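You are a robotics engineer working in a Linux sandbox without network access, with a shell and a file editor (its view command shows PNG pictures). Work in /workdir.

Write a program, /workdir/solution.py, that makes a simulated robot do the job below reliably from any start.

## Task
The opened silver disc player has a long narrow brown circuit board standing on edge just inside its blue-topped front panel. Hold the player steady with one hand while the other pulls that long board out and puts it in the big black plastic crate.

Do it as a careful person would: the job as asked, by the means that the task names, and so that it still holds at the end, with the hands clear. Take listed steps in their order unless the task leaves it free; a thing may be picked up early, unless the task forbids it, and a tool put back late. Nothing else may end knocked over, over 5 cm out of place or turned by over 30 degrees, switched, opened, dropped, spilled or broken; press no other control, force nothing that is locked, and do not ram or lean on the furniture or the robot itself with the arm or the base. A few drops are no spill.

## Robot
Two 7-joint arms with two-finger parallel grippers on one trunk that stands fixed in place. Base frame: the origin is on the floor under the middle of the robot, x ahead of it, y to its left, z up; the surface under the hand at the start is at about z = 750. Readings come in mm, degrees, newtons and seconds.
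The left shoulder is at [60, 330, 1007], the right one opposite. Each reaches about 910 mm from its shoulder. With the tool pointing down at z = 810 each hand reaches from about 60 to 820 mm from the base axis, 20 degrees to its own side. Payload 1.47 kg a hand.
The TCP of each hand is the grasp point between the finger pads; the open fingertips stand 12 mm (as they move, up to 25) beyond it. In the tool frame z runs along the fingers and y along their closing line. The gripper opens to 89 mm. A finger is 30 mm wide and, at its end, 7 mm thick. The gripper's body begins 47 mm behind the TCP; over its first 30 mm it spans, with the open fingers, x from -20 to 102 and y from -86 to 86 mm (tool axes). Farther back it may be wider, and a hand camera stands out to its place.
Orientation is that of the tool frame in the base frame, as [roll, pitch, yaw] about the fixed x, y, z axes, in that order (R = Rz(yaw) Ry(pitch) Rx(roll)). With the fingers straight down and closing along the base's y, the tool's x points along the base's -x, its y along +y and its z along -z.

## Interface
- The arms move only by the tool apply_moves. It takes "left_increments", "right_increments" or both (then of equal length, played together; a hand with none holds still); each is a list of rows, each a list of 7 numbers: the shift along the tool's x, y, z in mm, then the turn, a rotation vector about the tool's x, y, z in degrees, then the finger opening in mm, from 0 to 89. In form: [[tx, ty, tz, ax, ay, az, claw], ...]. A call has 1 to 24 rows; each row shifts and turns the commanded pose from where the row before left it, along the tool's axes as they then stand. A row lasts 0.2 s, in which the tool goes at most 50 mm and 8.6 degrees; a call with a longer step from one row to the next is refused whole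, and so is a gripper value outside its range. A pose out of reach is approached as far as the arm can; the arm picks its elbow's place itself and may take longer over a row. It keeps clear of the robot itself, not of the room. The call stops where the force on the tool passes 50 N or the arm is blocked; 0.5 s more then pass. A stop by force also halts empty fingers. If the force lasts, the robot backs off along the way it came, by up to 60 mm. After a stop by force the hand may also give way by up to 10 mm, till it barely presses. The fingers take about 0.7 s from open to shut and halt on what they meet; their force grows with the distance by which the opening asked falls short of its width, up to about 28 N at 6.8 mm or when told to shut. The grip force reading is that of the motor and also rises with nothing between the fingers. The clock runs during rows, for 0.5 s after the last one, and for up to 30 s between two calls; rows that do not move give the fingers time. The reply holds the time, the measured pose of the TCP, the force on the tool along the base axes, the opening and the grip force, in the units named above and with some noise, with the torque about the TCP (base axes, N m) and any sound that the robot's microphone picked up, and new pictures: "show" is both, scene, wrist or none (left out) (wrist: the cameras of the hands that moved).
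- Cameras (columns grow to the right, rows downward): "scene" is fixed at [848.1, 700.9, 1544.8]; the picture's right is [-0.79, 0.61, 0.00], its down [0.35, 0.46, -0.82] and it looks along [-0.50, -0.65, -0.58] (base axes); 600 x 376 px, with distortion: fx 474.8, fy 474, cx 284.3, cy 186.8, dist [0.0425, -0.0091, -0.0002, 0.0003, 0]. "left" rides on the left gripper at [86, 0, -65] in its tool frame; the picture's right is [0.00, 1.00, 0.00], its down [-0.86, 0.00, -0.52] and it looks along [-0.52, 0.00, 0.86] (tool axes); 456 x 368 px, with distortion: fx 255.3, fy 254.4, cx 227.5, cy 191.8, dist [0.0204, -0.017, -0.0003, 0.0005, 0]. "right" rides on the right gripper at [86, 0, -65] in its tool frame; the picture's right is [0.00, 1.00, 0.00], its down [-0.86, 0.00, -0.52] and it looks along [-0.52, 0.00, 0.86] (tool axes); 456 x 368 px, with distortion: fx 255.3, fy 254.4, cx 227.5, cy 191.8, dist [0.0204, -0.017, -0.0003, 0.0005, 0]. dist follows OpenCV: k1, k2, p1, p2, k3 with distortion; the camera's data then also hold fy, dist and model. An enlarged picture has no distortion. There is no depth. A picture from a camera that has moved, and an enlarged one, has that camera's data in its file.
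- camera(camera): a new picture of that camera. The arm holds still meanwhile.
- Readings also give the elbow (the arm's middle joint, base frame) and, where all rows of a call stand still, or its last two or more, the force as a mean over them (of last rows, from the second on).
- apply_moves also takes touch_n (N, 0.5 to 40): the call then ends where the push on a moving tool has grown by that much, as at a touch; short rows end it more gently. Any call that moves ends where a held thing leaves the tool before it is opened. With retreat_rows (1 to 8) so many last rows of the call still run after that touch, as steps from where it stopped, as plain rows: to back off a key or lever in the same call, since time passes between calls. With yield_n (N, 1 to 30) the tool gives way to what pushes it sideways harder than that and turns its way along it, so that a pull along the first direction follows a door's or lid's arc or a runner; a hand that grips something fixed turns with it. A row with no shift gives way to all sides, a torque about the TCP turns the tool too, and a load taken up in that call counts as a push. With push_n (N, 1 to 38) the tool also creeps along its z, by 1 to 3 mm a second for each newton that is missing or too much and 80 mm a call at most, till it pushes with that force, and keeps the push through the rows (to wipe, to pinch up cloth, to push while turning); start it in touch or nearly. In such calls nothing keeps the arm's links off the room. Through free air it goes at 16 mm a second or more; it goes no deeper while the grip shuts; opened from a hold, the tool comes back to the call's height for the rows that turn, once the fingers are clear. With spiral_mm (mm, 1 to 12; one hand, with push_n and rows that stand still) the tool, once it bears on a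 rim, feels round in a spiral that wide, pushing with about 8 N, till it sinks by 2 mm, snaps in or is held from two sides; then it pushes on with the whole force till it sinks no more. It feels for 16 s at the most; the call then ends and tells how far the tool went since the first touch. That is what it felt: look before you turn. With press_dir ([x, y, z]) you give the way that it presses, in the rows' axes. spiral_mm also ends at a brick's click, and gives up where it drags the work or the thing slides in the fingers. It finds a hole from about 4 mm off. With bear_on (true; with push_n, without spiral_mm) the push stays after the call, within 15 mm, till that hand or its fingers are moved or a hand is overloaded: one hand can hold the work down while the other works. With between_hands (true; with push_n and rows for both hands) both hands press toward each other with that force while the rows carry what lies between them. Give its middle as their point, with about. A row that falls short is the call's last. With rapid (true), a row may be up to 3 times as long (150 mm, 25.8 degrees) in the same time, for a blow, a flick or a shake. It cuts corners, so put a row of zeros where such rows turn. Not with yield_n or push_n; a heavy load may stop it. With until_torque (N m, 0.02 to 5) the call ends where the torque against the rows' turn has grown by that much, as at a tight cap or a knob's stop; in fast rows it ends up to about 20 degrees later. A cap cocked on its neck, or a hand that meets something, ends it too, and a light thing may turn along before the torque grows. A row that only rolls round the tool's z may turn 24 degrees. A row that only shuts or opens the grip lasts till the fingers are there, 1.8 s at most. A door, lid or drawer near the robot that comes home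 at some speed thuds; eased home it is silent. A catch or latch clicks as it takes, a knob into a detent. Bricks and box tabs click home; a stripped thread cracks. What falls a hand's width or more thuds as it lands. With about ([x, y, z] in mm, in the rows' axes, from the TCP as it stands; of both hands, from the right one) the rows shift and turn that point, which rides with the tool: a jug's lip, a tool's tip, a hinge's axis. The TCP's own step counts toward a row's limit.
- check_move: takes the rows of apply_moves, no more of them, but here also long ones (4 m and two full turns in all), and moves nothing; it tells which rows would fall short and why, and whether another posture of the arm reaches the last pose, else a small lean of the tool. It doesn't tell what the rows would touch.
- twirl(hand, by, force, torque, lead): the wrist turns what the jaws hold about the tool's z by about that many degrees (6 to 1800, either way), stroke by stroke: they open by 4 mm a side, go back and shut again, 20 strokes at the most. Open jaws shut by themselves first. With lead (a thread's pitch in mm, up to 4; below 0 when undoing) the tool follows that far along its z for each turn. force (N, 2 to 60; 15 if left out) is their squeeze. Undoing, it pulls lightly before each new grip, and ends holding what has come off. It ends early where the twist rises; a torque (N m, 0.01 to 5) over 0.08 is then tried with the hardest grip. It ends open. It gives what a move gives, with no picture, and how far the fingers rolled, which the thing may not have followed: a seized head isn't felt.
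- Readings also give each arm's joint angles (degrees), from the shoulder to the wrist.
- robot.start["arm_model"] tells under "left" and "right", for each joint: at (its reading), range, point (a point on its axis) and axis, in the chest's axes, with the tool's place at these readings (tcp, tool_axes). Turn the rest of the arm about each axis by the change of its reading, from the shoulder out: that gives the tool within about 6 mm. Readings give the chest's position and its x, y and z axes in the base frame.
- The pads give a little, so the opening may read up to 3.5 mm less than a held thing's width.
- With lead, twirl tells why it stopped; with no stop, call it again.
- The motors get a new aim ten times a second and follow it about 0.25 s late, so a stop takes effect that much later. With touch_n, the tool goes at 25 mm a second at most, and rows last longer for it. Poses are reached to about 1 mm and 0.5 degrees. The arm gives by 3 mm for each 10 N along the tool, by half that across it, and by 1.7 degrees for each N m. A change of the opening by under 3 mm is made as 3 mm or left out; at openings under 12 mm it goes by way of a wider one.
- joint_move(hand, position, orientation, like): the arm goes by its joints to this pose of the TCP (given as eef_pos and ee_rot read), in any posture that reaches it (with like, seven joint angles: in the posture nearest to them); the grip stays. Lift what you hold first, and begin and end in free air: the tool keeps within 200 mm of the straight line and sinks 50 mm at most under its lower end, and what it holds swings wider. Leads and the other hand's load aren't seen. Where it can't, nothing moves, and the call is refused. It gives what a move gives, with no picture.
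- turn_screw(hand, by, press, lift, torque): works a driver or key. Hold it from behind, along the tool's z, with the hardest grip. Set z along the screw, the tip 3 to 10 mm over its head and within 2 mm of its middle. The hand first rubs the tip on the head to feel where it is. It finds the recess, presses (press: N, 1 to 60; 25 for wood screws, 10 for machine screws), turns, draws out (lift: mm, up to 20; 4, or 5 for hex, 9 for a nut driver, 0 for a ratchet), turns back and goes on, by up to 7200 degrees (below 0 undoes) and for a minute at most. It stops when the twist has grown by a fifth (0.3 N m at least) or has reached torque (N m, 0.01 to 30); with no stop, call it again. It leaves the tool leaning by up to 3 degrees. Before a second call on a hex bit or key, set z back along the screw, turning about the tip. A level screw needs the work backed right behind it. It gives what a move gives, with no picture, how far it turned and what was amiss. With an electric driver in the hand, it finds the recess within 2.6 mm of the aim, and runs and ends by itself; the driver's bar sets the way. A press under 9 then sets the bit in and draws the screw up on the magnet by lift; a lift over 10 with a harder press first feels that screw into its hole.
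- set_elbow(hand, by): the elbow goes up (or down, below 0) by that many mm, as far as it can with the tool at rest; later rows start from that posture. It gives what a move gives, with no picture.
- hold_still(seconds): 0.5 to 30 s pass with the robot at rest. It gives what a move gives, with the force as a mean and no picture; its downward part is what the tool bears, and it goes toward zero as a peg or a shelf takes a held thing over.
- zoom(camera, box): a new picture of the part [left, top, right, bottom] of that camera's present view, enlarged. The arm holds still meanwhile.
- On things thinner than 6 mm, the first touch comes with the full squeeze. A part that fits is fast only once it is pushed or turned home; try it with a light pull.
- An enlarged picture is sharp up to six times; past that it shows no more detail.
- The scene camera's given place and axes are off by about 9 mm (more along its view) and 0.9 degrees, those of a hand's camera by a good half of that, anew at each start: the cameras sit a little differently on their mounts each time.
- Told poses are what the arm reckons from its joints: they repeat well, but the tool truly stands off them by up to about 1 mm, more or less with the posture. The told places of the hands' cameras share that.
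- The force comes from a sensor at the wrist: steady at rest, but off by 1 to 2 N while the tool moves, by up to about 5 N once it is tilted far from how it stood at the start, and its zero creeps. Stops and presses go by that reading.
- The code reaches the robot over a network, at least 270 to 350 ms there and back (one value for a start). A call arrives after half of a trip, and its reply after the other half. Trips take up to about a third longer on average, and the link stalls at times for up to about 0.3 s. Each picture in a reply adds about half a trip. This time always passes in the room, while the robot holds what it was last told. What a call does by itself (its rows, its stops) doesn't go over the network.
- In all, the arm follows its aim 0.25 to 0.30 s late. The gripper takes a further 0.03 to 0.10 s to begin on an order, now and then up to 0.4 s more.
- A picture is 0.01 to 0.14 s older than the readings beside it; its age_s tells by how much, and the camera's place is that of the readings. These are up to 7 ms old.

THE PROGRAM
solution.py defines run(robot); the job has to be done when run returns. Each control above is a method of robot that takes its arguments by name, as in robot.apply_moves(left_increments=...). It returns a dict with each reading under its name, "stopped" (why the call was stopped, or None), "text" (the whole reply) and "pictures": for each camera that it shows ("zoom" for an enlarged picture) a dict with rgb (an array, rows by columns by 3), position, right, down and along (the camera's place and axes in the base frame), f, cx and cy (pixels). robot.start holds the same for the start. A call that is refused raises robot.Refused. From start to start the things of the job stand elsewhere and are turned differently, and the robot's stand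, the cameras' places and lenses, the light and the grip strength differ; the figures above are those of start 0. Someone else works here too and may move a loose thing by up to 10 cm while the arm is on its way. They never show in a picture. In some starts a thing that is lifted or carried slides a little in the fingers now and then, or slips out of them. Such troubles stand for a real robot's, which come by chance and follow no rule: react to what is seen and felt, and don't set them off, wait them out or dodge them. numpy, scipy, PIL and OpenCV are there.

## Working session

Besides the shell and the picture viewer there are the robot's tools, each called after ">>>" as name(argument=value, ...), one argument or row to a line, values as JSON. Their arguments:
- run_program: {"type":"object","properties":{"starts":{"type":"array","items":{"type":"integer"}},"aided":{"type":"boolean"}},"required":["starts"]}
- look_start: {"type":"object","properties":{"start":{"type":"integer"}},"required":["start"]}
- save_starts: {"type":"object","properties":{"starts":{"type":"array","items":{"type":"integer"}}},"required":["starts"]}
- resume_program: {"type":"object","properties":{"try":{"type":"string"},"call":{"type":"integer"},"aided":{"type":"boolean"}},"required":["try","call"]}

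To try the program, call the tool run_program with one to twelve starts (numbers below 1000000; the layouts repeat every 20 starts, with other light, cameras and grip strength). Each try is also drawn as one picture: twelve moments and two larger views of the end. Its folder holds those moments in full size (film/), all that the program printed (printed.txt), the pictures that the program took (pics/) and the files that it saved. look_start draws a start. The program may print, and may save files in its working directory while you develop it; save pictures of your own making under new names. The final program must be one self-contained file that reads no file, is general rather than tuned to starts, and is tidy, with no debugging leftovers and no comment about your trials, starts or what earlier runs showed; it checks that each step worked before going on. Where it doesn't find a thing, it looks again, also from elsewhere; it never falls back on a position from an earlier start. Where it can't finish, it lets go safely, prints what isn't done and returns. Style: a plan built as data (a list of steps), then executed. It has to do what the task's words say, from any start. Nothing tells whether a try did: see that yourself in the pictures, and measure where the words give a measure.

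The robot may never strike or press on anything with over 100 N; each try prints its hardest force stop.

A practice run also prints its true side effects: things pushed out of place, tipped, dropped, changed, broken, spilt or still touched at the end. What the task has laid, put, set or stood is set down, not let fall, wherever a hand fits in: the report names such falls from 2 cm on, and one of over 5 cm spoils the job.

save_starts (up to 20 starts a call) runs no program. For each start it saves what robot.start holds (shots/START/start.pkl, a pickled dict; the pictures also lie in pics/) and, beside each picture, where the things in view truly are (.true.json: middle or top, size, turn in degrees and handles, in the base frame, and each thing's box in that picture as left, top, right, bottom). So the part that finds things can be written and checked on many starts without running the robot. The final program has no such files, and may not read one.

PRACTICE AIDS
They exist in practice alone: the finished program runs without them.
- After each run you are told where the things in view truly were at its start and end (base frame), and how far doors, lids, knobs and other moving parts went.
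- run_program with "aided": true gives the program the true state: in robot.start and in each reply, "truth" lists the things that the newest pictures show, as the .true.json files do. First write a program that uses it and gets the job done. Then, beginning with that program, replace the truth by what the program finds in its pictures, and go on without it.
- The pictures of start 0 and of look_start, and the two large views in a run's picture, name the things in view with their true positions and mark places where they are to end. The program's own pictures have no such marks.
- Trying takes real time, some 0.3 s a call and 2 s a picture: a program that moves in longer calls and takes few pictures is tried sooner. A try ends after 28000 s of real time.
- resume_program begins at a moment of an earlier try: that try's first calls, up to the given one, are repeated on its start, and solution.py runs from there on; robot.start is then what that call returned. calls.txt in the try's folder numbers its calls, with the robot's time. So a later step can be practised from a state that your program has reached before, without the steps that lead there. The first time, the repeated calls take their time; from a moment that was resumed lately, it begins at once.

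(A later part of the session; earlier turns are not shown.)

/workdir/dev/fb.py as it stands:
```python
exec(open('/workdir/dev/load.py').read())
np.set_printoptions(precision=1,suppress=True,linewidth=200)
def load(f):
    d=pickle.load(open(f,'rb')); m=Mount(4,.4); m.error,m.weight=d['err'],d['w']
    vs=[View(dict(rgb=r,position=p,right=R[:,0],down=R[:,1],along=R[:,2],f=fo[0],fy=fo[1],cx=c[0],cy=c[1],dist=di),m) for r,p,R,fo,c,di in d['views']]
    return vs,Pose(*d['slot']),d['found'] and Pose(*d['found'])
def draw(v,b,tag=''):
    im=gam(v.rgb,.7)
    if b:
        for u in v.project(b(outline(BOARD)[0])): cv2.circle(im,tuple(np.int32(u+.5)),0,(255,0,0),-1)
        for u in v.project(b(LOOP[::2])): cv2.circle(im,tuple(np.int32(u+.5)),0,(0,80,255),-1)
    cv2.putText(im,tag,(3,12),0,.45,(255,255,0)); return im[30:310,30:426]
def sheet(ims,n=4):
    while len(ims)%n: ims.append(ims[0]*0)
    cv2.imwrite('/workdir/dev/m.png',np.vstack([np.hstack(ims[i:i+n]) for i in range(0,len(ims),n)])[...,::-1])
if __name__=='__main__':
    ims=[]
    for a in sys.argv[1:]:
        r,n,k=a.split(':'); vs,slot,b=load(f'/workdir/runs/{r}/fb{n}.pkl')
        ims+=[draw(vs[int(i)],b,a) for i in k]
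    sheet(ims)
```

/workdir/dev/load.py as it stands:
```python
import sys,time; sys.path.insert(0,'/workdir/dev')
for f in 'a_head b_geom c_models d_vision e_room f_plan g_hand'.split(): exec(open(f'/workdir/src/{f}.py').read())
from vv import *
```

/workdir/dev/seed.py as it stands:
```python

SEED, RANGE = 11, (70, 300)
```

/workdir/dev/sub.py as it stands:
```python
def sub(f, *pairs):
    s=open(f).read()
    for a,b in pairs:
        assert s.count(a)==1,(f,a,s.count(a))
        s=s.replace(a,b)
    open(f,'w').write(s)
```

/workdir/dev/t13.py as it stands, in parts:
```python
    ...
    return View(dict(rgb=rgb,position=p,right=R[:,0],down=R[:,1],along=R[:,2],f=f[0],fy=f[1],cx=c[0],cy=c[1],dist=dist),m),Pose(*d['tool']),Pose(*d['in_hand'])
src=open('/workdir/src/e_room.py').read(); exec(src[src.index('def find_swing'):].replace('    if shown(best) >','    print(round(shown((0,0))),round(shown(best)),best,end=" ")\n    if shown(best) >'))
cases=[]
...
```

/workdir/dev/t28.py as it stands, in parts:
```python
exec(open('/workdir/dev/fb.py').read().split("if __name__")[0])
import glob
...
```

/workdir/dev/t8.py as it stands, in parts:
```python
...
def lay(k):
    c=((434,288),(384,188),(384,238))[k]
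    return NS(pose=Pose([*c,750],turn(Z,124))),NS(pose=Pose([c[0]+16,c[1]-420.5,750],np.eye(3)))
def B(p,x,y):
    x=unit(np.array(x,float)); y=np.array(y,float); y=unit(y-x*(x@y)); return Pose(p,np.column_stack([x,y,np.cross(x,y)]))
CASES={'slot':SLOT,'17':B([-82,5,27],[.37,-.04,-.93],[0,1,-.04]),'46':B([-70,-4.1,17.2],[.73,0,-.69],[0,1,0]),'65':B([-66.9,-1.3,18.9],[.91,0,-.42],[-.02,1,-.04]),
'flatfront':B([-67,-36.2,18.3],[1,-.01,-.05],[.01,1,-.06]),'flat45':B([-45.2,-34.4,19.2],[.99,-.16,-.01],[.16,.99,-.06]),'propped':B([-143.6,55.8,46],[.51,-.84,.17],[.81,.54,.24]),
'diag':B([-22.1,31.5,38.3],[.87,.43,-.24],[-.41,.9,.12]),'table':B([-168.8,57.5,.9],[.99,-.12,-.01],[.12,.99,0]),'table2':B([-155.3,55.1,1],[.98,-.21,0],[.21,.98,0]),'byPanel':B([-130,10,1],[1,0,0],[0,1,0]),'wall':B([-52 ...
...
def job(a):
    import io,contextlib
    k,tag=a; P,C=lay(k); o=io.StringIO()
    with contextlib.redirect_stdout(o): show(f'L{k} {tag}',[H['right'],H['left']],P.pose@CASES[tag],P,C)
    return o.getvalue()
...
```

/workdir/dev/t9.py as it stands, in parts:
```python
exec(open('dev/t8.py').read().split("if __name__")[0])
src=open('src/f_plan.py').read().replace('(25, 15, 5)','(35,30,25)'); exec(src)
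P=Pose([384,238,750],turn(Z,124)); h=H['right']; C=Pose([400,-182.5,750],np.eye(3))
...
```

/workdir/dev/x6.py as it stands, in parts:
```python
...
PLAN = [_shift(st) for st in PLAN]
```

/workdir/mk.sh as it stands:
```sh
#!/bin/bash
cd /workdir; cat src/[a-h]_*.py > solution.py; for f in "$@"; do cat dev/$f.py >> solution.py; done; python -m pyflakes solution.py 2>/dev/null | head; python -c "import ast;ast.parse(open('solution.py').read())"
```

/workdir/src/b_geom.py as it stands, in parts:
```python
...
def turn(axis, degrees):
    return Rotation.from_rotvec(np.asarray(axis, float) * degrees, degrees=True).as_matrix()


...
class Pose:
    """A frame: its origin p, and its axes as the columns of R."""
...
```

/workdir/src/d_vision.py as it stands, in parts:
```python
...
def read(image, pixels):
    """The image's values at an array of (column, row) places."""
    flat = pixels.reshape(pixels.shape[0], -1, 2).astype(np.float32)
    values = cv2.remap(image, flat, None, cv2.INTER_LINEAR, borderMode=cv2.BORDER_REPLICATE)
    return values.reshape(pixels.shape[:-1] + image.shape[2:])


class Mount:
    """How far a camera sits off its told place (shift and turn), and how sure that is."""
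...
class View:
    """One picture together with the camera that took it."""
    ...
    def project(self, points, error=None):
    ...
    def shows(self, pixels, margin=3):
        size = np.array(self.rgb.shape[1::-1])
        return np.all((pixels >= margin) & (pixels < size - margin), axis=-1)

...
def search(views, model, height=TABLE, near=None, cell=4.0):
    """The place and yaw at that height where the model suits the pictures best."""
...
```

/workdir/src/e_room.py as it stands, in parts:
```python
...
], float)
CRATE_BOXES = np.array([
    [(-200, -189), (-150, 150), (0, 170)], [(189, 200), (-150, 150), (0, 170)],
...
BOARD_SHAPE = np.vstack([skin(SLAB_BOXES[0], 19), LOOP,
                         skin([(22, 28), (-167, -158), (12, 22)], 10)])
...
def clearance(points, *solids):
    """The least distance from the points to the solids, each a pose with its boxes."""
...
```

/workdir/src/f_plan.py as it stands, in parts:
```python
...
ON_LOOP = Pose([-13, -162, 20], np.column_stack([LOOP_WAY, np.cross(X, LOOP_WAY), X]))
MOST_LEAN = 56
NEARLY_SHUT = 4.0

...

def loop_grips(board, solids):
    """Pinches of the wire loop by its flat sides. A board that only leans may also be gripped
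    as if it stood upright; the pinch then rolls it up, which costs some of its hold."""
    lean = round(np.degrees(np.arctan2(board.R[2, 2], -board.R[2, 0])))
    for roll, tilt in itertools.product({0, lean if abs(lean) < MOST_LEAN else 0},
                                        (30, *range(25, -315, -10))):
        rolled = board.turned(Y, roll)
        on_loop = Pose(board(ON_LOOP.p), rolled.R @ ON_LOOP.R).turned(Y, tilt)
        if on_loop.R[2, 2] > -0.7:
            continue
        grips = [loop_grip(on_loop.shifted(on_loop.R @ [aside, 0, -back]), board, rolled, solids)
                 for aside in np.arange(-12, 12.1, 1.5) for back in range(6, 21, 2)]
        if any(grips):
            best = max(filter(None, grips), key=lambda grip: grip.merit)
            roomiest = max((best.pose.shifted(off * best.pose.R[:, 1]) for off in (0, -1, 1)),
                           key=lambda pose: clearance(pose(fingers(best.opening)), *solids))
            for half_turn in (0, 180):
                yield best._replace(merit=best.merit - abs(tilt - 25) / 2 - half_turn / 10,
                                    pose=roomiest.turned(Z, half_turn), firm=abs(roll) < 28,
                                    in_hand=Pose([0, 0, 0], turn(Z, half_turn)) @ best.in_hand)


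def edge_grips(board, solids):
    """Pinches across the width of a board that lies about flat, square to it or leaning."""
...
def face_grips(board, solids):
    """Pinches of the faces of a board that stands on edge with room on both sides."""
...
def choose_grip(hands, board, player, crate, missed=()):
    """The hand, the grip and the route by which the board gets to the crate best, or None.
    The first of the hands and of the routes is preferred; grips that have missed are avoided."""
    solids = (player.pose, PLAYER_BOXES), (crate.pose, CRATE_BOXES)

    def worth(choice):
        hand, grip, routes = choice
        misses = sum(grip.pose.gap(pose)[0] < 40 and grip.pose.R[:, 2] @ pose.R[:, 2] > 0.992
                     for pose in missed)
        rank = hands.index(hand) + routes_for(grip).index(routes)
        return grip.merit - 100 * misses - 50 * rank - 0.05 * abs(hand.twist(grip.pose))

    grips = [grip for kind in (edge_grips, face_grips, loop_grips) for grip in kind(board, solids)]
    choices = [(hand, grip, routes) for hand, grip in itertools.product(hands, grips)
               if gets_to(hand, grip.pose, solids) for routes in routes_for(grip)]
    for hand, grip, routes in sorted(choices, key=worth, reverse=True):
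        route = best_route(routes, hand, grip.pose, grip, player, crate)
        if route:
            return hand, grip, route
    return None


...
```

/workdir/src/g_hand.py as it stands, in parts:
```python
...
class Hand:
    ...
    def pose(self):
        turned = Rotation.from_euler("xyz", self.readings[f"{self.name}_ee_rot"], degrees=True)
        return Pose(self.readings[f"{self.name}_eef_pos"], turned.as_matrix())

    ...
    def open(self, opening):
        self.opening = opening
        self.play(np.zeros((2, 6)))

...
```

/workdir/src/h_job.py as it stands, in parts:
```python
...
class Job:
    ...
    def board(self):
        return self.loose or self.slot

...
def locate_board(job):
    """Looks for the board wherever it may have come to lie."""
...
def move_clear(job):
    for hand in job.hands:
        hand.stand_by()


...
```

>>> run_program(
  starts=[120,5,8],
  aided=true,
)

```text
start 120: the program ran to its end; ended at 389 s after 147 calls; force stops 0; side effects: none; picture: runs/053_start120/film.png
truly, at the start (base frame, mm): opened disc player middle [434.0, 288.0, 778.0], turned 124.0 degrees; long front panel board middle [483.0, 230.0, 781.0], turned 124.0 degrees; plastic crate middle [450.0, -132.0, 835.0], turned -180.0 degrees; white loom plug middle [327.0, 277.0, 770.0], turned 124.0 degrees
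truly, at the end (base frame, mm): opened disc player middle [434.0, 289.0, 778.0], turned 124.0 degrees; long front panel board middle [452.0, -138.0, 775.0], turned 130.0 degrees; plastic crate middle [450.0, -132.0, 835.0], turned -180.0 degrees; tied cable bundle middle [440.0, 580.0, 756.0], turned 115.0 degrees; dusty circuit board middle [440.0, -590.0, 757.0], turned 87.0 degrees; red wiring loom middle [380.0, 345.0, 775.0]; adapter cover middle [580.0, -410.0, 787.0], turned 102.0 degrees; white loom plug middle [316.0, 275.0, 771.0], turned 137.0 degrees; power supply board middle [523.0, 361.0, 772.0], turned 124.0 degrees; fan rotor middle [600.0, -550.0, 763.0], turned to 0.0 degrees (shut 0.0, open 360.0); cooling fan middle [600.0, -550.0, 762.0], turned 90.0 degrees; wall adapter middle [575.0, -419.0, 761.0], turned 102.0 degrees
truly, parts that move: fan rotor turns from 0 (shut) to 360 (open) degrees: 0 at the start, 0 to 0 on the way, 0 at the end
shifted disc player [-91. -28.   0.]
Could not grip the board: there is no way to take the board from where it is.
Could not see the board in the crate: it lies elsewhere.
Could not pull the board out: the board has slipped out of the fingers.
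Could not see the board in the crate: it lies elsewhere.
shifted crate [-91. -28.   0.]
Could not lift the board: the board has swung in the fingers.
Could not lift the board: the board has slipped out of the fingers.
Could not see the board in the crate: it lies elsewhere.
Could not carry the board: the crate has been moved.
Done: the board lies in the crate.

start 5: the program ran to its end; ended at 162 s after 66 calls; force stops 0; side effects: none; picture: runs/053_start5/film.png
truly, at the start (base frame, mm): opened disc player middle [384.0, 188.0, 778.0], turned 124.0 degrees; long front panel board middle [433.0, 130.0, 781.0], turned 124.0 degrees; plastic crate middle [400.0, -233.0, 835.0], turned 180.0 degrees; white loom plug middle [278.0, 177.0, 770.0], turned 124.0 degrees; red wiring loom middle [334.0, 249.0, 772.0]; green logic board middle [281.0, 126.0, 766.0], turned 124.0 degrees; power supply board middle [474.0, 260.0, 772.0], turned 124.0 degrees
truly, at the end (base frame, mm): opened disc player middle [383.0, 188.0, 778.0], turned 124.0 degrees; long front panel board middle [374.0, -255.0, 775.0], turned 131.0 degrees; plastic crate middle [400.0, -232.0, 835.0], turned 180.0 degrees; tied cable bundle middle [390.0, 480.0, 756.0], turned 115.0 degrees; adapter cover middle [530.0, -510.0, 787.0], turned 102.0 degrees; wall adapter middle [525.0, -519.0, 761.0], turned 102.0 degrees; dusty circuit board middle [390.0, -690.0, 757.0], turned 87.0 degrees; fan rotor middle [550.0, -650.0, 763.0], turned to 0.0 degrees (shut 0.0, open 360.0); cooling fan middle [550.0, -650.0, 762.0], turned 90.0 degrees; red wiring loom middle [334.0, 249.0, 772.0]
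truly, parts that move: fan rotor turns from 0 (shut) to 360 (open) degrees: 0 at the start, 0 to 0 on the way, 0 at the end
shifted disc player [-48.  82.   0.]
shifted crate [-48.  82.   0.]
Could not carry the board: the crate has been moved.
Done: the board lies in the crate.

start 8: the program ran to its end; ended at 159 s after 66 calls; force stops 0; side effects: none; picture: runs/053_start8/film.png
truly, at the start (base frame, mm): opened disc player middle [384.0, 238.0, 778.0], turned 124.0 degrees; long front panel board middle [433.0, 180.0, 781.0], turned 124.0 degrees; plastic crate middle [400.0, -182.0, 835.0], turned -180.0 degrees; red wiring loom middle [334.0, 299.0, 772.0]; white loom plug middle [277.0, 227.0, 770.0], turned 124.0 degrees; power supply board middle [474.0, 310.0, 772.0], turned 124.0 degrees; green logic board middle [281.0, 176.0, 766.0], turned 124.0 degrees
truly, at the end (base frame, mm): opened disc player middle [385.0, 236.0, 778.0], turned 123.0 degrees; long front panel board middle [376.0, -210.0, 774.0], turned 99.0 degrees; plastic crate middle [400.0, -182.0, 835.0], turned -180.0 degrees; tied cable bundle middle [390.0, 530.0, 756.0], turned 115.0 degrees; adapter cover middle [530.0, -460.0, 787.0], turned 102.0 degrees; dusty circuit board middle [390.0, -640.0, 757.0], turned 87.0 degrees; wall adapter middle [525.0, -469.0, 761.0], turned 102.0 degrees; red wiring loom middle [336.0, 297.0, 772.0]; fan rotor middle [550.0, -600.0, 763.0], turned to 0.0 degrees (shut 0.0, open 360.0); cooling fan middle [550.0, -600.0, 762.0], turned 90.0 degrees; power supply board middle [475.0, 307.0, 772.0], turned 123.0 degrees
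truly, parts that move: fan rotor turns from 0 (shut) to 360 (open) degrees: 0 at the start, 0 to 0 on the way, 0 at the end
shifted disc player [-67.  68.   0.]
shifted crate [-67.  68.   0.]
Could not carry the board: the crate has been moved.
Done: the board lies in the crate.
```

```bash
cd /workdir && cat > dev/f.sh <<'EOF'
#!/bin/bash
grep -v "  see crate" /workdir/runs/$1/log.txt | sed -E "s/stopped in row [0-9]+ \(\w+ hand\): the//; s/force on the tool changed.*/T/; s/J \[[^]]*\]//; s/'press_dir[^}]*//; s/ +/ /g; s/\[ /[/g; s/, /,/g; s/\{'(\w)\w+': ([0-9.]+)\}/\1\2/" | cut -c1-150 | awk '/^(find the board|measure|hold the)/{f=1;print;next} /^( board|grip| !!)/{f=0} !f' | grep -v -E "standby|^move the|^see the|T (power|green)|see disc"
EOF
chmod +x dev/f.sh; dev/f.sh 053_start120 | sed -n '/^hold/,$p' | sed -n 14,70p; cat > dev/strip.py <<'EOF'
exec(open('/workdir/dev/fb.py').read().split("if __name__")[0])
import glob,json
ims=[]; run=sys.argv[1]; P=Pose([*map(float,sys.argv[2:4]),750],turn(Z,124)); lo,hi=map(int,sys.argv[4:6])
for f in sorted(glob.glob(f'/workdir/runs/{run}/pics/*.png')):
    if 'scene' in f or not lo<=int(f.split('/')[-1][:3])<=hi: continue
    j=json.load(open(f[:-4]+'.json')); j['rgb']=cv2.imread(f)[...,::-1]
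    v=View(j,Mount(4,.4))
    gx,gy=np.meshgrid(np.arange(190,40,-.8),np.arange(110,-115,-.8))
    px=v.project(P(np.stack([gy,gx,gx*0+12],-1)))
    if v.shows(px).mean()<.7: continue
    im=gam(read(v.rgb,px),.7).copy(); cv2.putText(im,f.split('/')[-1][:-4],(3,12),0,.45,(255,255,0)); ims.append(im)
sheet(ims[:16],8)
EOF
python dev/strip.py 053_start120 434 288 70 150
```

```text
 board [483.9 215.4 781.5] in player [-89.1 -0.2 31.9] x [0.12,-0.0,-0.99] y [-0.0,1.0,-0.0] [8,37,20]
 115.5 r 19 [351.5 -520. 1121.3] [-179.9 0.2 45.2] F [0.3 -0.3 0.2] w 88.9 
 !! Setback('it lies elsewhere')
share the work between the hands
hold the player
measure where the board is
grip the board
 159.2 l 14 [604.7 280.2 914. ] [-179.6 -25.1 88.3] F [0.6 -0.3 -0.2] w 88.9 
 162.1 l 3 [607.2 310.2 846.6] [179.8 -24.6 88.2] F [0.6 -0.3 -0.5] w 13.6 
 164.8 l 2 t3 [607.7 329.7 806.2] [-179.9 -25.2 88.1] F [0.5 -0.3 0. ] w 13.6 
 168.6 l 12 y1 [608. 329.3 806.6] [179.4 -25.2 88.4] F [1. 0.6 0. ] w 4.8 
 grip left 166 [607.1 330.6 805.9] 14 crate
pull the board out
 170.3 l 4 [607.6 329.1 812.1] [179.5 -25.3 88.3] F [0.5 -0.5 -0.6] w 4.8 ['heard: pop']
 172.0 l 4 [608.4 329.2 818.5] [179.4 -25.3 88.3] F [0.3 -0.3 -0.9] w 4.8 
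 174.5 l 9 [604.9 332. 876. ] [179.5 -25.2 88.2] F [0.5 -0.4 -0.3] w 0.0 held thing left the tool; the commanded p 
 !! Slipped('the board has slipped out of the fingers')
let go
 176.0 l 2 [604.9 331.9 876.4] [179.5 -25.2 88.3] F [0.5 -0.5 -0.4] w 14.1 
 178.5 l 4 [604.8 322. 897.9] [179.5 -25.2 88.3] F [0.7 -0.4 0. ] w 14.1 
 180.6 l 6 [604.3 322.1 990.1] [179.5 -25.2 88.3] F [0.6 -0.3 -0.2] w 14.1 
 186.0 l 22 [350.4 519.8 1119.9] [179.9 0. -45.2] F [0.3 -0.1 -0.3] w 14.1 
 189.9 r 8 {'push_n': 1,} [369.7 367.4 797.8] [179.9 -22.6 34.1] F [1.6 2.4 1.1] w 2.0 
 191.5 r 2 [369.3 367.1 797.6] [180. -22. 34.1] F [0.4 0. 0.4] w 20.0 
 193.4 r 4 [361.6 360.9 820.6] [180. -22. 34.1] F [0.4 0.1 0.5] w 20.0 
 195.0 r 3 [361.1 361. 879.6] [180. -22. 34.1] F [0.1 0. 0.3] w 20.0 
 197.5 r 7 [296.1 202.8 991. ] [-180. -22.1 34.1] F [0.3 0.1 0.8] w 20.0 
 202.2 r 19 [351. -519.5 1120.9] [179.9 -0.2 45.3] F [0.5 0.1 -0.1] w 20.0 
find the board again
 board [477.9 239.1 770.6] in player [-67. -8.6 20.8] x [0.89,-0.0,-0.45] y [-0.02,1.0,-0.05] [51,38,45]
 224.7 l 14 [350.4 519.9 1119.9] [179.7 0.1 -45. ] F [0.2 -0.4 -0.1] w 88.9 
 !! Setback('it lies elsewhere')
share the work between the hands
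measure where the board is
grip the board
 253.9 l 20 [645.2 406.4 906.7] [-148.1 22.4 121.3] F [-0.4 -0.2 0.2] w 88.9 
 256.7 l 3 [625.2 365.6 847.4] [-148.1 22.6 121.3] F [-0.8 0. 0.3] w 14.3 
 259.4 l 2 t3 [612.7 338.5 812.6] [-148.6 22.6 121.1] F [-0.6 -0.1 0.1] w 14.3 
 263.0 l 12 y1 [613.2 338.7 812. ] [-148.9 23.1 119.8] F [-0.5 -0.1 0.2] w 4.8 
 grip left 120 [612.3 339.8 811.8] 14 disc player
pull the board out
 264.8 l 4 [613. 339.1 818.9] [-149.1 23. 119.7] F [-0.8 0.3 -0.5] w 4.8 ['heard: pop']
 266.5 l 4 [613. 339.1 825. ] [-149.1 23. 119.7] F [-1.1 0. -0.6] w 4.8 
 269.4 l 10 [611.6 340.7 890.7] [-148.7 23.4 119.7] F [-0.9 0.5 -0.5] w 4.8 
lift the board
 271.0 l 3 [611.9 340.4 931.1] [-148.7 23.3 119.6] F [-1.9 0.4 -0.8] w 4.8 
 swing [58. 21.]
 !! Setback('the board has swung in the fingers')
choose a route
lift the board
 275.0 l 6 [612.5 340.3 1039.3] [-148.8 23.5 120.1] F [-0.7 -0.3 0.7] w 0.0 held thing left the tool; the commanded p 
 !! Slipped('the board has slipped out of the fingers')
let go
 276.6 l 2 [612.5 340.2 1039.4] [-148.6 23.5 120.2] F [-0.8 -0.1 0.3] w 14.1 
find the board again
 board [503.1 259.7 847.7] in player [-63.7 -40.9 98.5] x [0.95,-0.15,-0.28] y [-0.04,0.83,-0.56] [50,47,49]
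 293.8 l 14 [348.2 519.7 1119.7] [-179.8 -0.1 -44.8] F [-0.6 -0.6 -0.1] w 88.4 
```

View /workdir/dev/m.png

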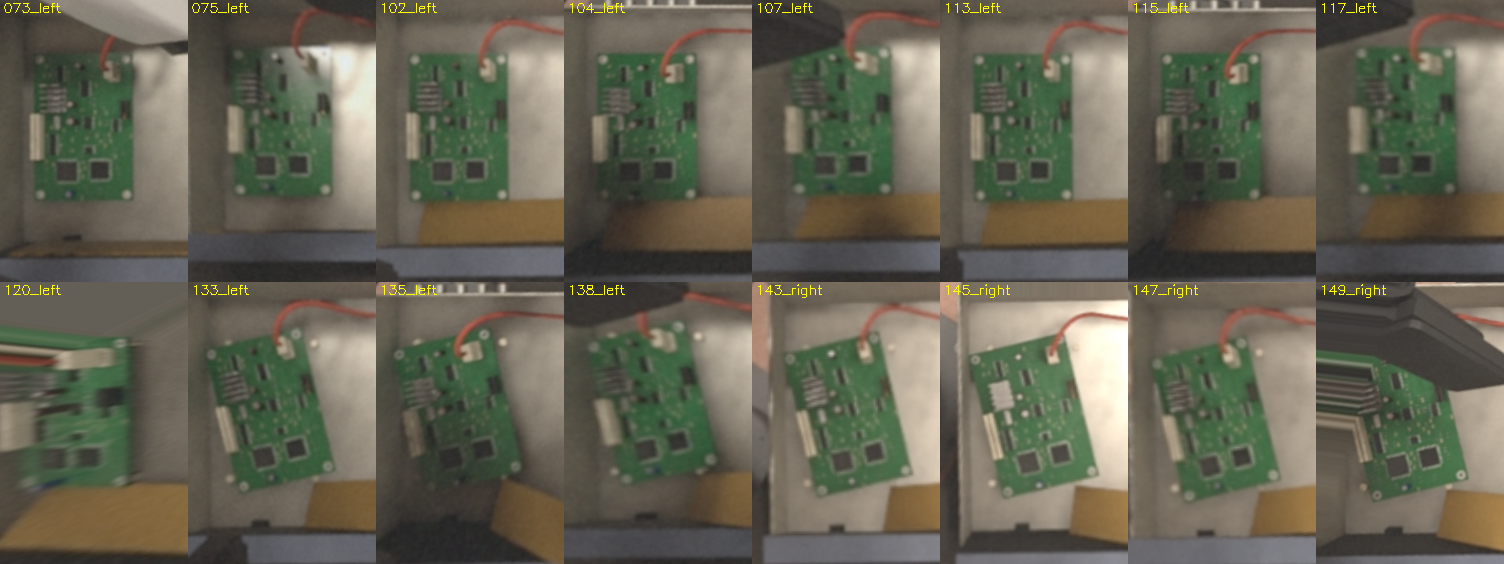

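```bash
cd /workdir && python - <<'EOF'
import glob,re,os,numpy as np
for f in sorted(glob.glob('runs/*/log.txt')):
    t=open(f).read(); L=t.split('\n')
    for i,l in enumerate(L):
        m=re.search(r'in player \[ *([-\d.]+) +([-\d.]+) +([-\d.]+) *\] x \[([-\d.]+), ([-\d.]+), ([-\d.]+)\]',l)
        if not m: continue
        x,y,z,a,b,c=map(float,m.groups())
        if -80<x<-55 and z<30 and abs(c)>0.2:
            rest=L[i+1:]; j=next((k for k,r in enumerate(rest) if r.startswith('find the board')),len(rest))
            seg='\n'.join(rest[:j]); after='\n'.join(rest[j:])
            g=re.search(r'T green lo (\S+ \S+ \S+) (\S+)',after); gr=re.search(r'grip (\w+) (\d+).*\] (\d+) (.*)',seg)
            print(f.split('/')[1],(x,y,z),'lean %.0f'%np.degrees(np.arctan2(abs(a),abs(c))),'edge %.1f'%(x+19*abs(a)),'pop' if 'pop' in seg else '-',gr and gr.groups(),g and g.group(2),re.findall(r"!! \w+\('(.{12})",seg)[1:])
EOF
```

```text
022_start5 (-69.8, -4.1, 17.2) lean 47 edge -55.9 pop None None ['the board ha', 'the board is', 'the board ha', 'the board is', 'the fingers ', 'the board is', 'the board ha', 'the board is']
022_start5 (-66.9, -1.3, 18.9) lean 65 edge -49.6 pop None None ['the board ha', 'the board is', 'the fingers ', 'the board is', 'the board ha', 'the board is']
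022_start7 (-70.4, -5.4, 17.0) lean 47 edge -56.5 - None None ['the board ha']
027_start5 (-67.2, -1.2, 18.2) lean 66 edge -49.9 pop ('left', '120', '14', 'disc player') None ['the board ha']
029_start5 (-66.7, -1.5, 17.7) lean 66 edge -49.4 pop ('left', '120', '14', 'disc player') 84.0 ['something is']
029_start5 (-70.6, 12.8, 21.5) lean 44 edge -57.5 - ('right', '189', '21', 'crate') None []
030_start5 (-66.3, -1.7, 17.9) lean 66 edge -49.0 pop ('left', '119', '14', 'disc player') 124.0 []
033_start0 (-70.4, -3.7, 16.7) lean 47 edge -56.5 - ('left', '141', '21', 'crate') 124.0 ['there is no ']
033_start0 (-70.0, -3.7, 16.7) lean 47 edge -56.1 - ('left', '141', '21', 'crate') 124.0 ['there is no ']
033_start0 (-69.8, -3.9, 16.7) lean 47 edge -55.7 - ('left', '143', '21', 'crate') 123.0 ['there is no ']
033_start0 (-69.9, -4.0, 16.7) lean 47 edge -56.0 - ('left', '142', '21', 'crate') 123.0 ['there is no ']
033_start0 (-70.1, -3.8, 16.7) lean 47 edge -56.2 - ('left', '109', '22', 'crate') None ['the board ha', 'there is no ']
033_start1 (-70.1, -2.6, 17.0) lean 47 edge -56.2 - ('right', '141', '20', 'crate') 124.0 ['there is no ']
033_start1 (-70.1, -3.6, 17.9) lean 47 edge -56.2 - ('right', '155', '20', 'crate') 124.0 ['there is no ']
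036_start0 (-67.2, -5.6, 20.2) lean 63 edge -50.3 pop ('left', '120', '14', 'disc player') 125.0 []
036_start1 (-70.4, -6.7, 19.1) lean 46 edge -56.7 - ('right', '173', '22', 'crate') 124.0 ['stopped in r', 'the board ha']
037_start1 (-70.4, -2.0, 17.8) lean 47 edge -56.5 - ('left', '80', '14', 'disc player') 124.0 ['the board do']
037_start1 (-72.2, -3.1, 20.9) lean 44 edge -58.9 - ('left', '123', '14', 'disc player') 124.0 []
037_start9 (-69.7, -1.3, 16.9) lean 47 edge -55.6 - ('left', '84', '14', 'disc player') None ['the board do', 'the right ha', 'the right ha', 'the right ha', 'the right ha', 'the right ha']
043_start140 (-70.2, -2.3, 17.5) lean 47 edge -56.3 - ('left', '149', '21', 'disc player') 124.0 ['the board ha', 'the board ha']
043_start16 (-75.3, 9.1, 27.3) lean 23 edge -67.7 - ('right', '192', '18', 'crate') 124.0 []
043_start18 (-79.2, 7.1, 27.8) lean 3 edge -78.1 - ('right', '176', '14', 'crate') None ['the board ha']
043_start9 (-69.7, -2.6, 17.1) lean 47 edge -55.6 - ('right', '152', '20', 'disc player') 124.0 ['the board ha', 'the board is']
044_start11 (-70.0, -5.2, 18.0) lean 47 edge -56.1 - ('right', '162', '22', 'disc player') 124.0 ['the board ha']
044_start140 (-68.1, -4.8, 21.5) lean 63 edge -51.2 pop ('left', '120', '14', 'disc player') 124.0 []
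044_start5 (-69.6, -5.5, 18.1) lean 47 edge -55.7 - ('right', '171', '22', 'disc player') 124.0 ['the board ha']
044_start7 (-67.2, -5.4, 18.7) lean 66 edge -49.9 pop ('left', '116', '14', 'disc player') 118.0 []
044_start9 (-75.6, 0.3, 19.4) lean 36 edge -64.4 - ('right', '137', '19', 'disc player') 124.0 []
047_start2 (-69.7, -4.5, 17.0) lean 47 edge -55.8 - ('right', '161', '22', 'disc player') None ['the board ha']
052_start0 (-67.2, -5.8, 20.9) lean 63 edge -50.3 - ('left', '120', '14', 'disc player') 124.0 []
052_start20 (-70.9, -3.9, 17.0) lean 47 edge -57.0 - ('left', '154', '20', 'disc player') 124.0 ['the board ha']
052_start20 (-69.5, -2.0, 16.9) lean 47 edge -55.6 - ('left', '152', '21', 'disc player') 124.0 ['the board ha']
052_start20 (-69.5, -0.3, 17.0) lean 47 edge -55.6 - ('left', '145', '20', 'disc player') 124.0 []
052_start60 (-67.5, -6.3, 20.8) lean 63 edge -50.6 - ('left', '119', '14', 'disc player') 125.0 []
052_start80 (-68.1, -3.6, 21.1) lean 65 edge -50.8 pop ('left', '119', '14', 'disc player') 111.0 []
053_start120 (-67.0, -8.6, 20.8) lean 63 edge -50.1 pop ('left', '120', '14', 'disc player') None ['the board ha', 'the board ha']
```

```bash
cd /workdir && cat > /tmp/e.py <<'EOF'
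exec(open('/workdir/dev/sub.py').read())
sub('src/e_room.py',
('''CRATE_BOXES = np.array([''','''UNDER_GREEN_BOARD = np.array([[(-54, 66), (80, 160), (0, 9)]], float)
CRATE_BOXES = np.array(['''))
sub('src/f_plan.py',
('''def loop_grips(board, solids):
    """Pinches of the wire loop by its flat sides. A board that only leans may also be gripped
    as if it stood upright; the pinch then rolls it up, which costs some of its hold."""
    lean = round(np.degrees(np.arctan2(board.R[2, 2], -board.R[2, 0])))
    for roll, tilt in itertools.product({0, lean if abs(lean) < MOST_LEAN else 0},
                                        (30, *range(25, -315, -10))):
''','''def rolls(board, player):
    """By how much a pinch of the loop may roll the board up, which costs some of its hold.
    A board that has slid under the green one has to be rolled, or it would lever that off."""
    if clearance(board(BOARD_SHAPE), (player, UNDER_GREEN_BOARD)) < -1:
        return {TUCK_ROLL}
    lean = round(np.degrees(np.arctan2(board.R[2, 2], -board.R[2, 0])))
    return {0, lean if abs(lean) < MOST_LEAN else 0}


def loop_grips(board, solids, player):
    """Pinches of the wire loop by its flat sides, as it stands or as it will once rolled."""
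    for roll, tilt in itertools.product(rolls(board, player), (30, *range(25, -315, -10))):
'''),
('''MOST_LEAN = 56
''','''MOST_LEAN, TUCK_ROLL = 56, 30
'''),
('''    grips = [grip for kind in (edge_grips, face_grips, loop_grips) for grip in kind(board, solids)]
''','''    grips = [*edge_grips(board, solids), *face_grips(board, solids),
             *loop_grips(board, solids, player.pose)]
'''))
EOF
python /tmp/e.py && cat > dev/t30.py <<'EOF'
exec(open('/workdir/dev/t8.py').read().split("if __name__")[0])
CASES['65b']=B([-67,-8.6,20.8],[.89,0,-.45],[-.02,1,-.05]); CASES['65c']=B([-68.1,-3.6,21.1],[.91,0,-.42],[-.02,1,-.04])
def job2(a):
    global TUCK_ROLL
    TUCK_ROLL=a[2]; return str(a[2])+' '+job(a[:2])
if __name__=='__main__':
    import multiprocessing as mp
    for t in ('65','65b','65c','46'): P,C=lay(0); print(t,clearance((P.pose@CASES[t])(BOARD_SHAPE),(P.pose,UNDER_GREEN_BOARD)).round(1))
    with mp.Pool(2) as p: print(''.join(p.map(job2,[(k,t,r) for r in (0,22,30,40) for t in ('65','65b') for k in range(3)],1)))
EOF
python dev/t30.py
```

```text
65 -2.3
65b -1.4
65c -0.8
46 1.5
0 L0 65 left m120 loop tilt-85 bite96 bend1.9 roll0 op14 room3.5 st569 tw109 | PLAYER tw70 st602 lean89 18 4s
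0 L1 65 left m120 loop tilt-85 bite96 bend1.9 roll0 op14 room3.5 st504 tw118 | PLAYER tw80 st612 lean89 18 4s
0 L2 65 left m120 loop tilt-85 bite96 bend1.9 roll0 op14 room3.5 st510 tw113 | PLAYER tw76 st584 lean89 18 4s
0 L0 65b left m127 loop tilt-65 bite95 bend1.8 roll0 op14 room3.2 st601 tw105 | PLAYER tw70 st589 lean87 14 4s
0 L1 65b left m127 loop tilt-65 bite95 bend1.8 roll0 op14 room3.2 st548 tw114 | PLAYER tw80 st606 lean87 14 4s
0 L2 65b left m127 loop tilt-65 bite95 bend1.8 roll0 op14 room3.2 st548 tw110 | PLAYER tw76 st575 lean87 14 5s
22 L0 65 left m136 loop tilt-15 bite94 bend1.4 roll22 op17 room3.0 st581 tw96 | PLAYER tw136 st476 lean67 119 5s
22 L1 65 left m136 loop tilt-15 bite94 bend1.4 roll22 op17 room3.0 st556 tw106 | PLAYER tw139 st428 lean67 111 5s
22 L2 65 left m136 loop tilt-15 bite94 bend1.4 roll22 op17 room3.0 st542 tw101 | PLAYER tw138 st410 lean67 119 5s
22 L0 65b left m147 loop tilt5 bite91 bend1.5 roll22 op17 room3.1 st590 tw93 | crate tw-43 st493 lean17 7 3s
22 L1 65b right m147 loop tilt5 bite91 bend1.5 roll22 op17 room3.1 st640 tw45 | crate tw71 st512 lean17 7 2s
22 L2 65b left m140 loop tilt-5 bite105 bend1.8 roll22 op18 room3.2 st550 tw-79 | crate tw83 st448 lean17 8 3s
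30 L0 65 left m142 loop tilt-5 bite100 bend1.5 roll30 op20 room3.3 st562 tw96 | PLAYER tw135 st480 lean59 119 3s
30 L1 65 right m121 loop tilt5 bite90 bend1.5 roll30 op19 room1.9 st632 tw46 | PLAYER tw-49 st357 lean47 25 3s
30 L2 65 left m142 loop tilt-5 bite100 bend1.5 roll30 op20 room3.3 st525 tw101 | PLAYER tw138 st415 lean59 119 3s
30 L0 65b left m165 loop tilt5 bite105 bend1.8 roll30 op20 room3.7 st566 tw96 | PLAYER tw130 st500 lean57 120 3s
30 L1 65b right m165 loop tilt5 bite105 bend1.8 roll30 op20 room3.7 st638 tw47 | PLAYER tw-47 st362 lean45 31 3s
30 L2 65b left m165 loop tilt5 bite105 bend1.8 roll30 op20 room3.7 st532 tw101 | PLAYER tw133 st436 lean57 120 3s
40 L0 65 left m171 loop tilt5 bite109 bend1.9 roll40 op22 room3.9 st535 tw96 | PLAYER tw136 st474 lean49 120 3s
40 L1 65 right m171 loop tilt5 bite109 bend1.9 roll40 op22 room3.9 st632 tw46 | PLAYER tw-50 st353 lean49 18 3s
40 L2 65 right m163 loop tilt15 bite113 bend2.1 roll40 op22 room2.4 st639 tw42 | PLAYER tw-77 st365 lean49 10 3s
40 L0 65b left m183 loop tilt15 bite120 bend2.3 roll40 op22 room4.6 st538 tw97 | PLAYER tw132 st494 lean47 121 3s
40 L1 65b right m183 loop tilt15 bite120 bend2.3 roll40 op22 room4.6 st613 tw46 | PLAYER tw-61 st347 lean47 11 3s
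40 L2 65b left m183 loop tilt15 bite120 bend2.3 roll40 op22 room4.6 st505 tw103 | PLAYER tw136 st433 lean47 121 3s
```

```bash
cd /workdir && cat > /tmp/e.py <<'EOF'
exec(open('/workdir/dev/sub.py').read())
sub('src/e_room.py',('''UNDER_GREEN_BOARD = np.array([[(-54, 66), (80, 160), (0, 9)]], float)
''',''))
sub('src/f_plan.py',
('''def rolls(board, player):
    """By how much a pinch of the loop may roll the board up, which costs some of its hold.
    A board that has slid under the green one has to be rolled, or it would lever that off."""
    if clearance(board(BOARD_SHAPE), (player, UNDER_GREEN_BOARD)) < -1:
        return {TUCK_ROLL}
    lean = round(np.degrees(np.arctan2(board.R[2, 2], -board.R[2, 0])))
    return {0, lean if abs(lean) < MOST_LEAN else 0}


def loop_grips(board, solids, player):
    """Pinches of the wire loop by its flat sides, as it stands or as it will once rolled."""
    for roll, tilt in itertools.product(rolls(board, player), (30, *range(25, -315, -10))):
''','''def rolls(board):
    """By how much a pinch of the loop may roll a leaning board up, which costs some of its hold.
    One that leans far must be rolled: its lower edge may lie under the player's green board."""
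    lean = round(np.degrees(np.arctan2(board.R[2, 2], -board.R[2, 0])))
    if abs(lean) < MOST_LEAN:
        return {0, lean}
    return {TUCK_ROLL} if 0 < lean < 76 else {0}


def loop_grips(board, solids):
    """Pinches of the wire loop by its flat sides, as it stands or as it will once rolled."""
    for roll, tilt in itertools.product(rolls(board), (30, *range(25, -315, -10))):
'''),
('''    grips = [*edge_grips(board, solids), *face_grips(board, solids),
             *loop_grips(board, solids, player.pose)]
''','''    grips = [grip for kind in (edge_grips, face_grips, loop_grips) for grip in kind(board, solids)]
'''))
EOF
python /tmp/e.py && cat > dev/x7.py <<'EOF'

# ---- development: begin with a loose board, stop after the first set-down or slip
def _first(job):
    job.player.pose = Pose([*PL, 750], turn(Z, 124)); job.crate.pose = Pose([PL[0] + 16, PL[1] - 420.5, 750], np.eye(3))
    job.worker = job.hands[0]; locate_board(job); move_clear(job)
PLAN[0] = PLAN[0]._replace(action=_first)
MOST_ROUNDS = 1
EOF
printf '\nSEED, RANGE = 11, (6000, 7000)\nPL = (434, 288)\nTUCK_ROLL = 26\n' > dev/seed.py; ./mk.sh trace x7 drop seed
for r in 052_start80 053_start120 044_start7 029_start5 044_start140 036_start0; do echo $r $(grep -A14 -m1 -E 'in player \[-6[678]\.' runs/$r/log.txt | grep -E "^ +[0-9.]+ [lr] " | head -2 | cut -c1-14 | tr '\n' ' '); done; grep -E " 13[3-6]\.| 22[4-7]\." runs/052_start80/calls.txt runs/053_start120/calls.txt
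```

```text
052_start80 134.1 l 14 145.0 l 24
053_start120 224.7 l 14 237.2 l 25
044_start7 130.4 l 1 136.2 r 18
029_start5 169.8 l 1 174.3 r 18
044_start140 135.0 l 13 137.3 r 1
036_start0 129.2 l 14 131.6 r 1
runs/052_start80/calls.txt:56 134.1 s apply_moves
runs/052_start80/calls.txt:57 135.4 s joint_move
runs/052_start80/calls.txt:93 225.0 s apply_moves
runs/052_start80/calls.txt:94 225.4 s camera
runs/052_start80/calls.txt:95 227.2 s apply_moves
runs/052_start80/calls.txt:96 227.6 s camera
runs/053_start120/calls.txt:49 134.8 s apply_moves
runs/053_start120/calls.txt:82 224.7 s apply_moves
runs/053_start120/calls.txt:83 226.4 s joint_move
```

>>> resume_program(
  try="052_start80",
  call=57,
  aided=true,
)

```text
start 80: the program ran to its end; ended at 250 s after 46 calls; force stops 0; side effects: none; picture: runs/054_start80/film.png
truly, at the start (base frame, mm): opened disc player middle [434.0, 288.0, 778.0], turned 124.0 degrees; long front panel board middle [483.0, 230.0, 781.0], turned 124.0 degrees; plastic crate middle [450.0, -132.0, 835.0], turned -180.0 degrees
truly, at the end (base frame, mm): opened disc player middle [436.0, 287.0, 778.0], turned 124.0 degrees; long front panel board middle [507.0, 355.0, 816.0], turned 124.0 degrees; plastic crate middle [450.0, -132.0, 835.0], turned -180.0 degrees; tied cable bundle middle [440.0, 580.0, 756.0], turned 115.0 degrees; dusty circuit board middle [440.0, -590.0, 757.0], turned 87.0 degrees; red wiring loom middle [387.0, 347.0, 772.0]; adapter cover middle [580.0, -410.0, 787.0], turned 102.0 degrees; white loom plug middle [330.0, 276.0, 770.0], turned 124.0 degrees; power supply board middle [526.0, 359.0, 772.0], turned 124.0 degrees; fan rotor middle [600.0, -550.0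, 763.0], turned to 0.0 degrees (shut 0.0, open 360.0); cooling fan middle [600.0, -550.0, 762.0], turned 90.0 degrees; wall adapter middle [575.0, -419.0, 761.0], turned 102.0 degrees
truly, parts that move: fan rotor turns from 0 (shut) to 360 (open) degrees: 0 at the start, 0 to 0 on the way, 0 at the end
Could not lift the board: the board has swung in the fingers.
Could not see the board in the crate: it lies elsewhere.
Not done: could not see the board in the crate; the board may not be in the crate.
```

>>> resume_program(
  try="053_start120",
  call=83,
  aided=true,
)

```text
start 120: the program ran to its end; ended at 310 s after 34 calls; force stops 0; side effects: front board was dropped, not set down; long front panel board was let fall 9 cm into its place; picture: runs/055_start120/film.png
truly, at the start (base frame, mm): opened disc player middle [434.0, 288.0, 778.0], turned 124.0 degrees; long front panel board middle [483.0, 230.0, 781.0], turned 124.0 degrees; plastic crate middle [450.0, -132.0, 835.0], turned -180.0 degrees; white loom plug middle [327.0, 277.0, 770.0], turned 124.0 degrees
truly, at the end (base frame, mm): opened disc player middle [434.0, 289.0, 778.0], turned 124.0 degrees; long front panel board middle [481.0, 240.0, 773.0], turned -56.0 degrees; plastic crate middle [450.0, -132.0, 835.0], turned -180.0 degrees; tied cable bundle middle [440.0, 580.0, 756.0], turned 115.0 degrees; dusty circuit board middle [440.0, -590.0, 757.0], turned 87.0 degrees; red wiring loom middle [384.0, 350.0, 772.0]; adapter cover middle [580.0, -410.0, 787.0], turned 102.0 degrees; white loom plug middle [326.0, 280.0, 769.0], turned 125.0 degrees; power supply board middle [524.0, 361.0, 772.0], turned 124.0 degrees; fan rotor middle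 [600.0, -550.0, 763.0], turned to 0.0 degrees (shut 0.0, open 360.0); cooling fan middle [600.0, -550.0, 762.0], turned 90.0 degrees; wall adapter middle [575.0, -419.0, 761.0], turned 102.0 degrees
truly, parts that move: fan rotor turns from 0 (shut) to 360 (open) degrees: 0 at the start, 0 to 0 on the way, 0 at the end
Could not lift the board: the board has slipped out of the fingers.
Could not see the board in the crate: it lies elsewhere.
Not done: could not see the board in the crate; the board may not be in the crate.
```

```bash
cd /workdir && for r in 054_start80 055_start120; do dev/f.sh $r | sed -n '/^share/,$p' | head -34; grep "T green" runs/$r/log.txt; done
```

```text
share the work between the hands
measure where the board is
grip the board
 184.1 l 28 [647.5 275.8 909.3] [157. 28.6 -94.8] F [1.1 0.7 -0.2] w 88.4 
 186.6 l 3 [627.6 309.1 847.5] [157.4 29. -94.8] F [0.4 0.3 0.2] w 18.1 
 189.3 l 2 t3 [612.7 331.6 810.9] [157.2 28.2 -94.9] F [0.9 0.3 -0.5] w 18.1 
 192.8 l 12 y1 [612.4 332.1 811.3] [157.1 28.1 -94.8] F [0.4 0.3 -0.1] w 4.1 
 grip left 113 [612. 331.5 811.2] 18 crate
pull the board out
 194.5 l 4 [612.6 332.1 817.6] [157.2 28.2 -94.8] F [0.8 0.4 -1.2] w 4.1 
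 196.2 l 4 [611.7 331.6 823.1] [156.5 28.3 -95.2] F [0.7 0.3 -1.1] w 4.1 
 199.1 l 10 [612.6 332.9 890.4] [157.1 28. -94.4] F [0.8 0.2 -0.9] w 4.1 
lift the board
 201.8 l 9 [599.6 333.9 1042.4] [157. 28.1 -94.4] F [0.7 0. -1.2] w 4.1 
 swing [104. 52.]
 !! Setback('the board has swung in the fingers')
choose a route
lift the board
 205.0 l 3 [599.8 334. 1042.5] [157.1 28.1 -94.3] F [0.7 0.3 -0.7] w 4.1 
carry the board
 209.8 l 16 [360.4 440.5 1040.9] [141.4 24.4 9.8] F [0.6 -0.1 -0.6] w 4.1 
set the board down
 211.6 l 1 [360.5 439.6 1028.1] [142.3 24. 10.1] F [0.5 0.1 -0.6] w 4.1 
 218.9 l 5 t4 [360.7 439.8 868.5] [142. 23.9 9.8] F [0.5 -0.4 -0.4] w 4.1 
 221.5 l 2 t2.5 [360.1 439.8 836. ] [142.1 24.1 9.9] F [0.5 -0.5 -0.2] w 4.1 T
 222.5 l 1 [360.3 439.9 834.4] [141.9 23.9 9.8] F [0.2 -0.2 1.4] w 4.1 
 224.1 l 2 [360.3 440. 834.3] [141.7 24.4 9.7] F [0.6 -0.5 0.2] w 28.1 
 225.8 l 4 [365.9 457. 851.9] [141.7 24.3 9.8] F [0.5 -0.2 0.2] w 28.1 
 227.9 l 6 [365.4 456.3 990.1] [141.7 24.3 9.8] F [0.8 -0.2 -0.1] w 28.1 
let go
find the board again
 board [511.3 352.5 805.8] in player [12.1 -98.5 55.6] x [-0.44,0.9,-0.0] y [-0.9,-0.44,0.02] [46,41,46]
 T opened d [436.0,287.0,778.0] 124.0 0
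 TRUE [507.0,355.0,816.0] 124.0 91 est [507.6 353.4 816.2] 90
   T green lo [333.0, 225.0, 766.0] 124.0 0
share the work between the hands
measure where the board is
grip the board
 271.7 l 13 [649.5 263.3 902.9] [-157.6 -35.8 82.2] F [-0.3 0. -0.1] w 88.9 
 275.3 l 3 [626.9 306.3 846.5] [-156.9 -35.6 81.7] F [-0.1 -0.5 -0.2] w 18.5 
 278.2 l 2 t3 [612.3 333.6 813.5] [-157.7 -35.5 82.1] F [0. -0.3 0.1] w 18.5 
 281.7 l 12 y1 [612.3 332.6 818.8] [-155.6 -35. 84. ] F [-0.1 -0.3 0.3] w 4.0 
 grip left 161 [612.5 334.2 812.2] 18 crate
pull the board out
 283.5 l 4 [612.2 333.2 824.8] [-155.7 -35.1 84. ] F [-0.4 -0.3 -0.7] w 4.0 
 285.2 l 4 [612.2 333.1 831.5] [-155.7 -35.1 84. ] F [0. -0.2 -0.2] w 5.3 
 288.3 l 10 [610.8 334. 897.3] [-155.5 -35. 84.1] F [0.1 -0.2 -0.2] w 3.5 
lift the board
 290.2 l 9 [610.4 335.2 983.2] [-155.5 -34.9 84.3] F [-0.1 -0.3 0.2] w 0.0 held thing left the tool; the commanded p ['heard: thud']
 !! Slipped('the board has slipped out of the fingers')
let go
 291.9 l 2 [610.5 335.3 983.2] [-155.5 -35. 84.2] F [-0.2 -0.3 0.3] w 18.0 
find the board again
 board [472.4 243.3 762.3] in player [-60.3 -6. 12.9] x [0.89,0.01,0.46] y [-0.01,1.0,-0.0] [46,30,44]
 T opened d [434.0,289.0,778.0] 124.0 0
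 TRUE [481.0,240.0,773.0] -56.0 120 est [477.6 242. 772. ] 118
 308.7 l 14 [349.6 520.1 1120.5] [179.8 -0.2 -45.1] F [0.1 -0.5 -0.1] w 88.9 
 !! Setback('it lies elsewhere')
   T green lo [330.0, 229.0, 766.0] 125.0 0
```

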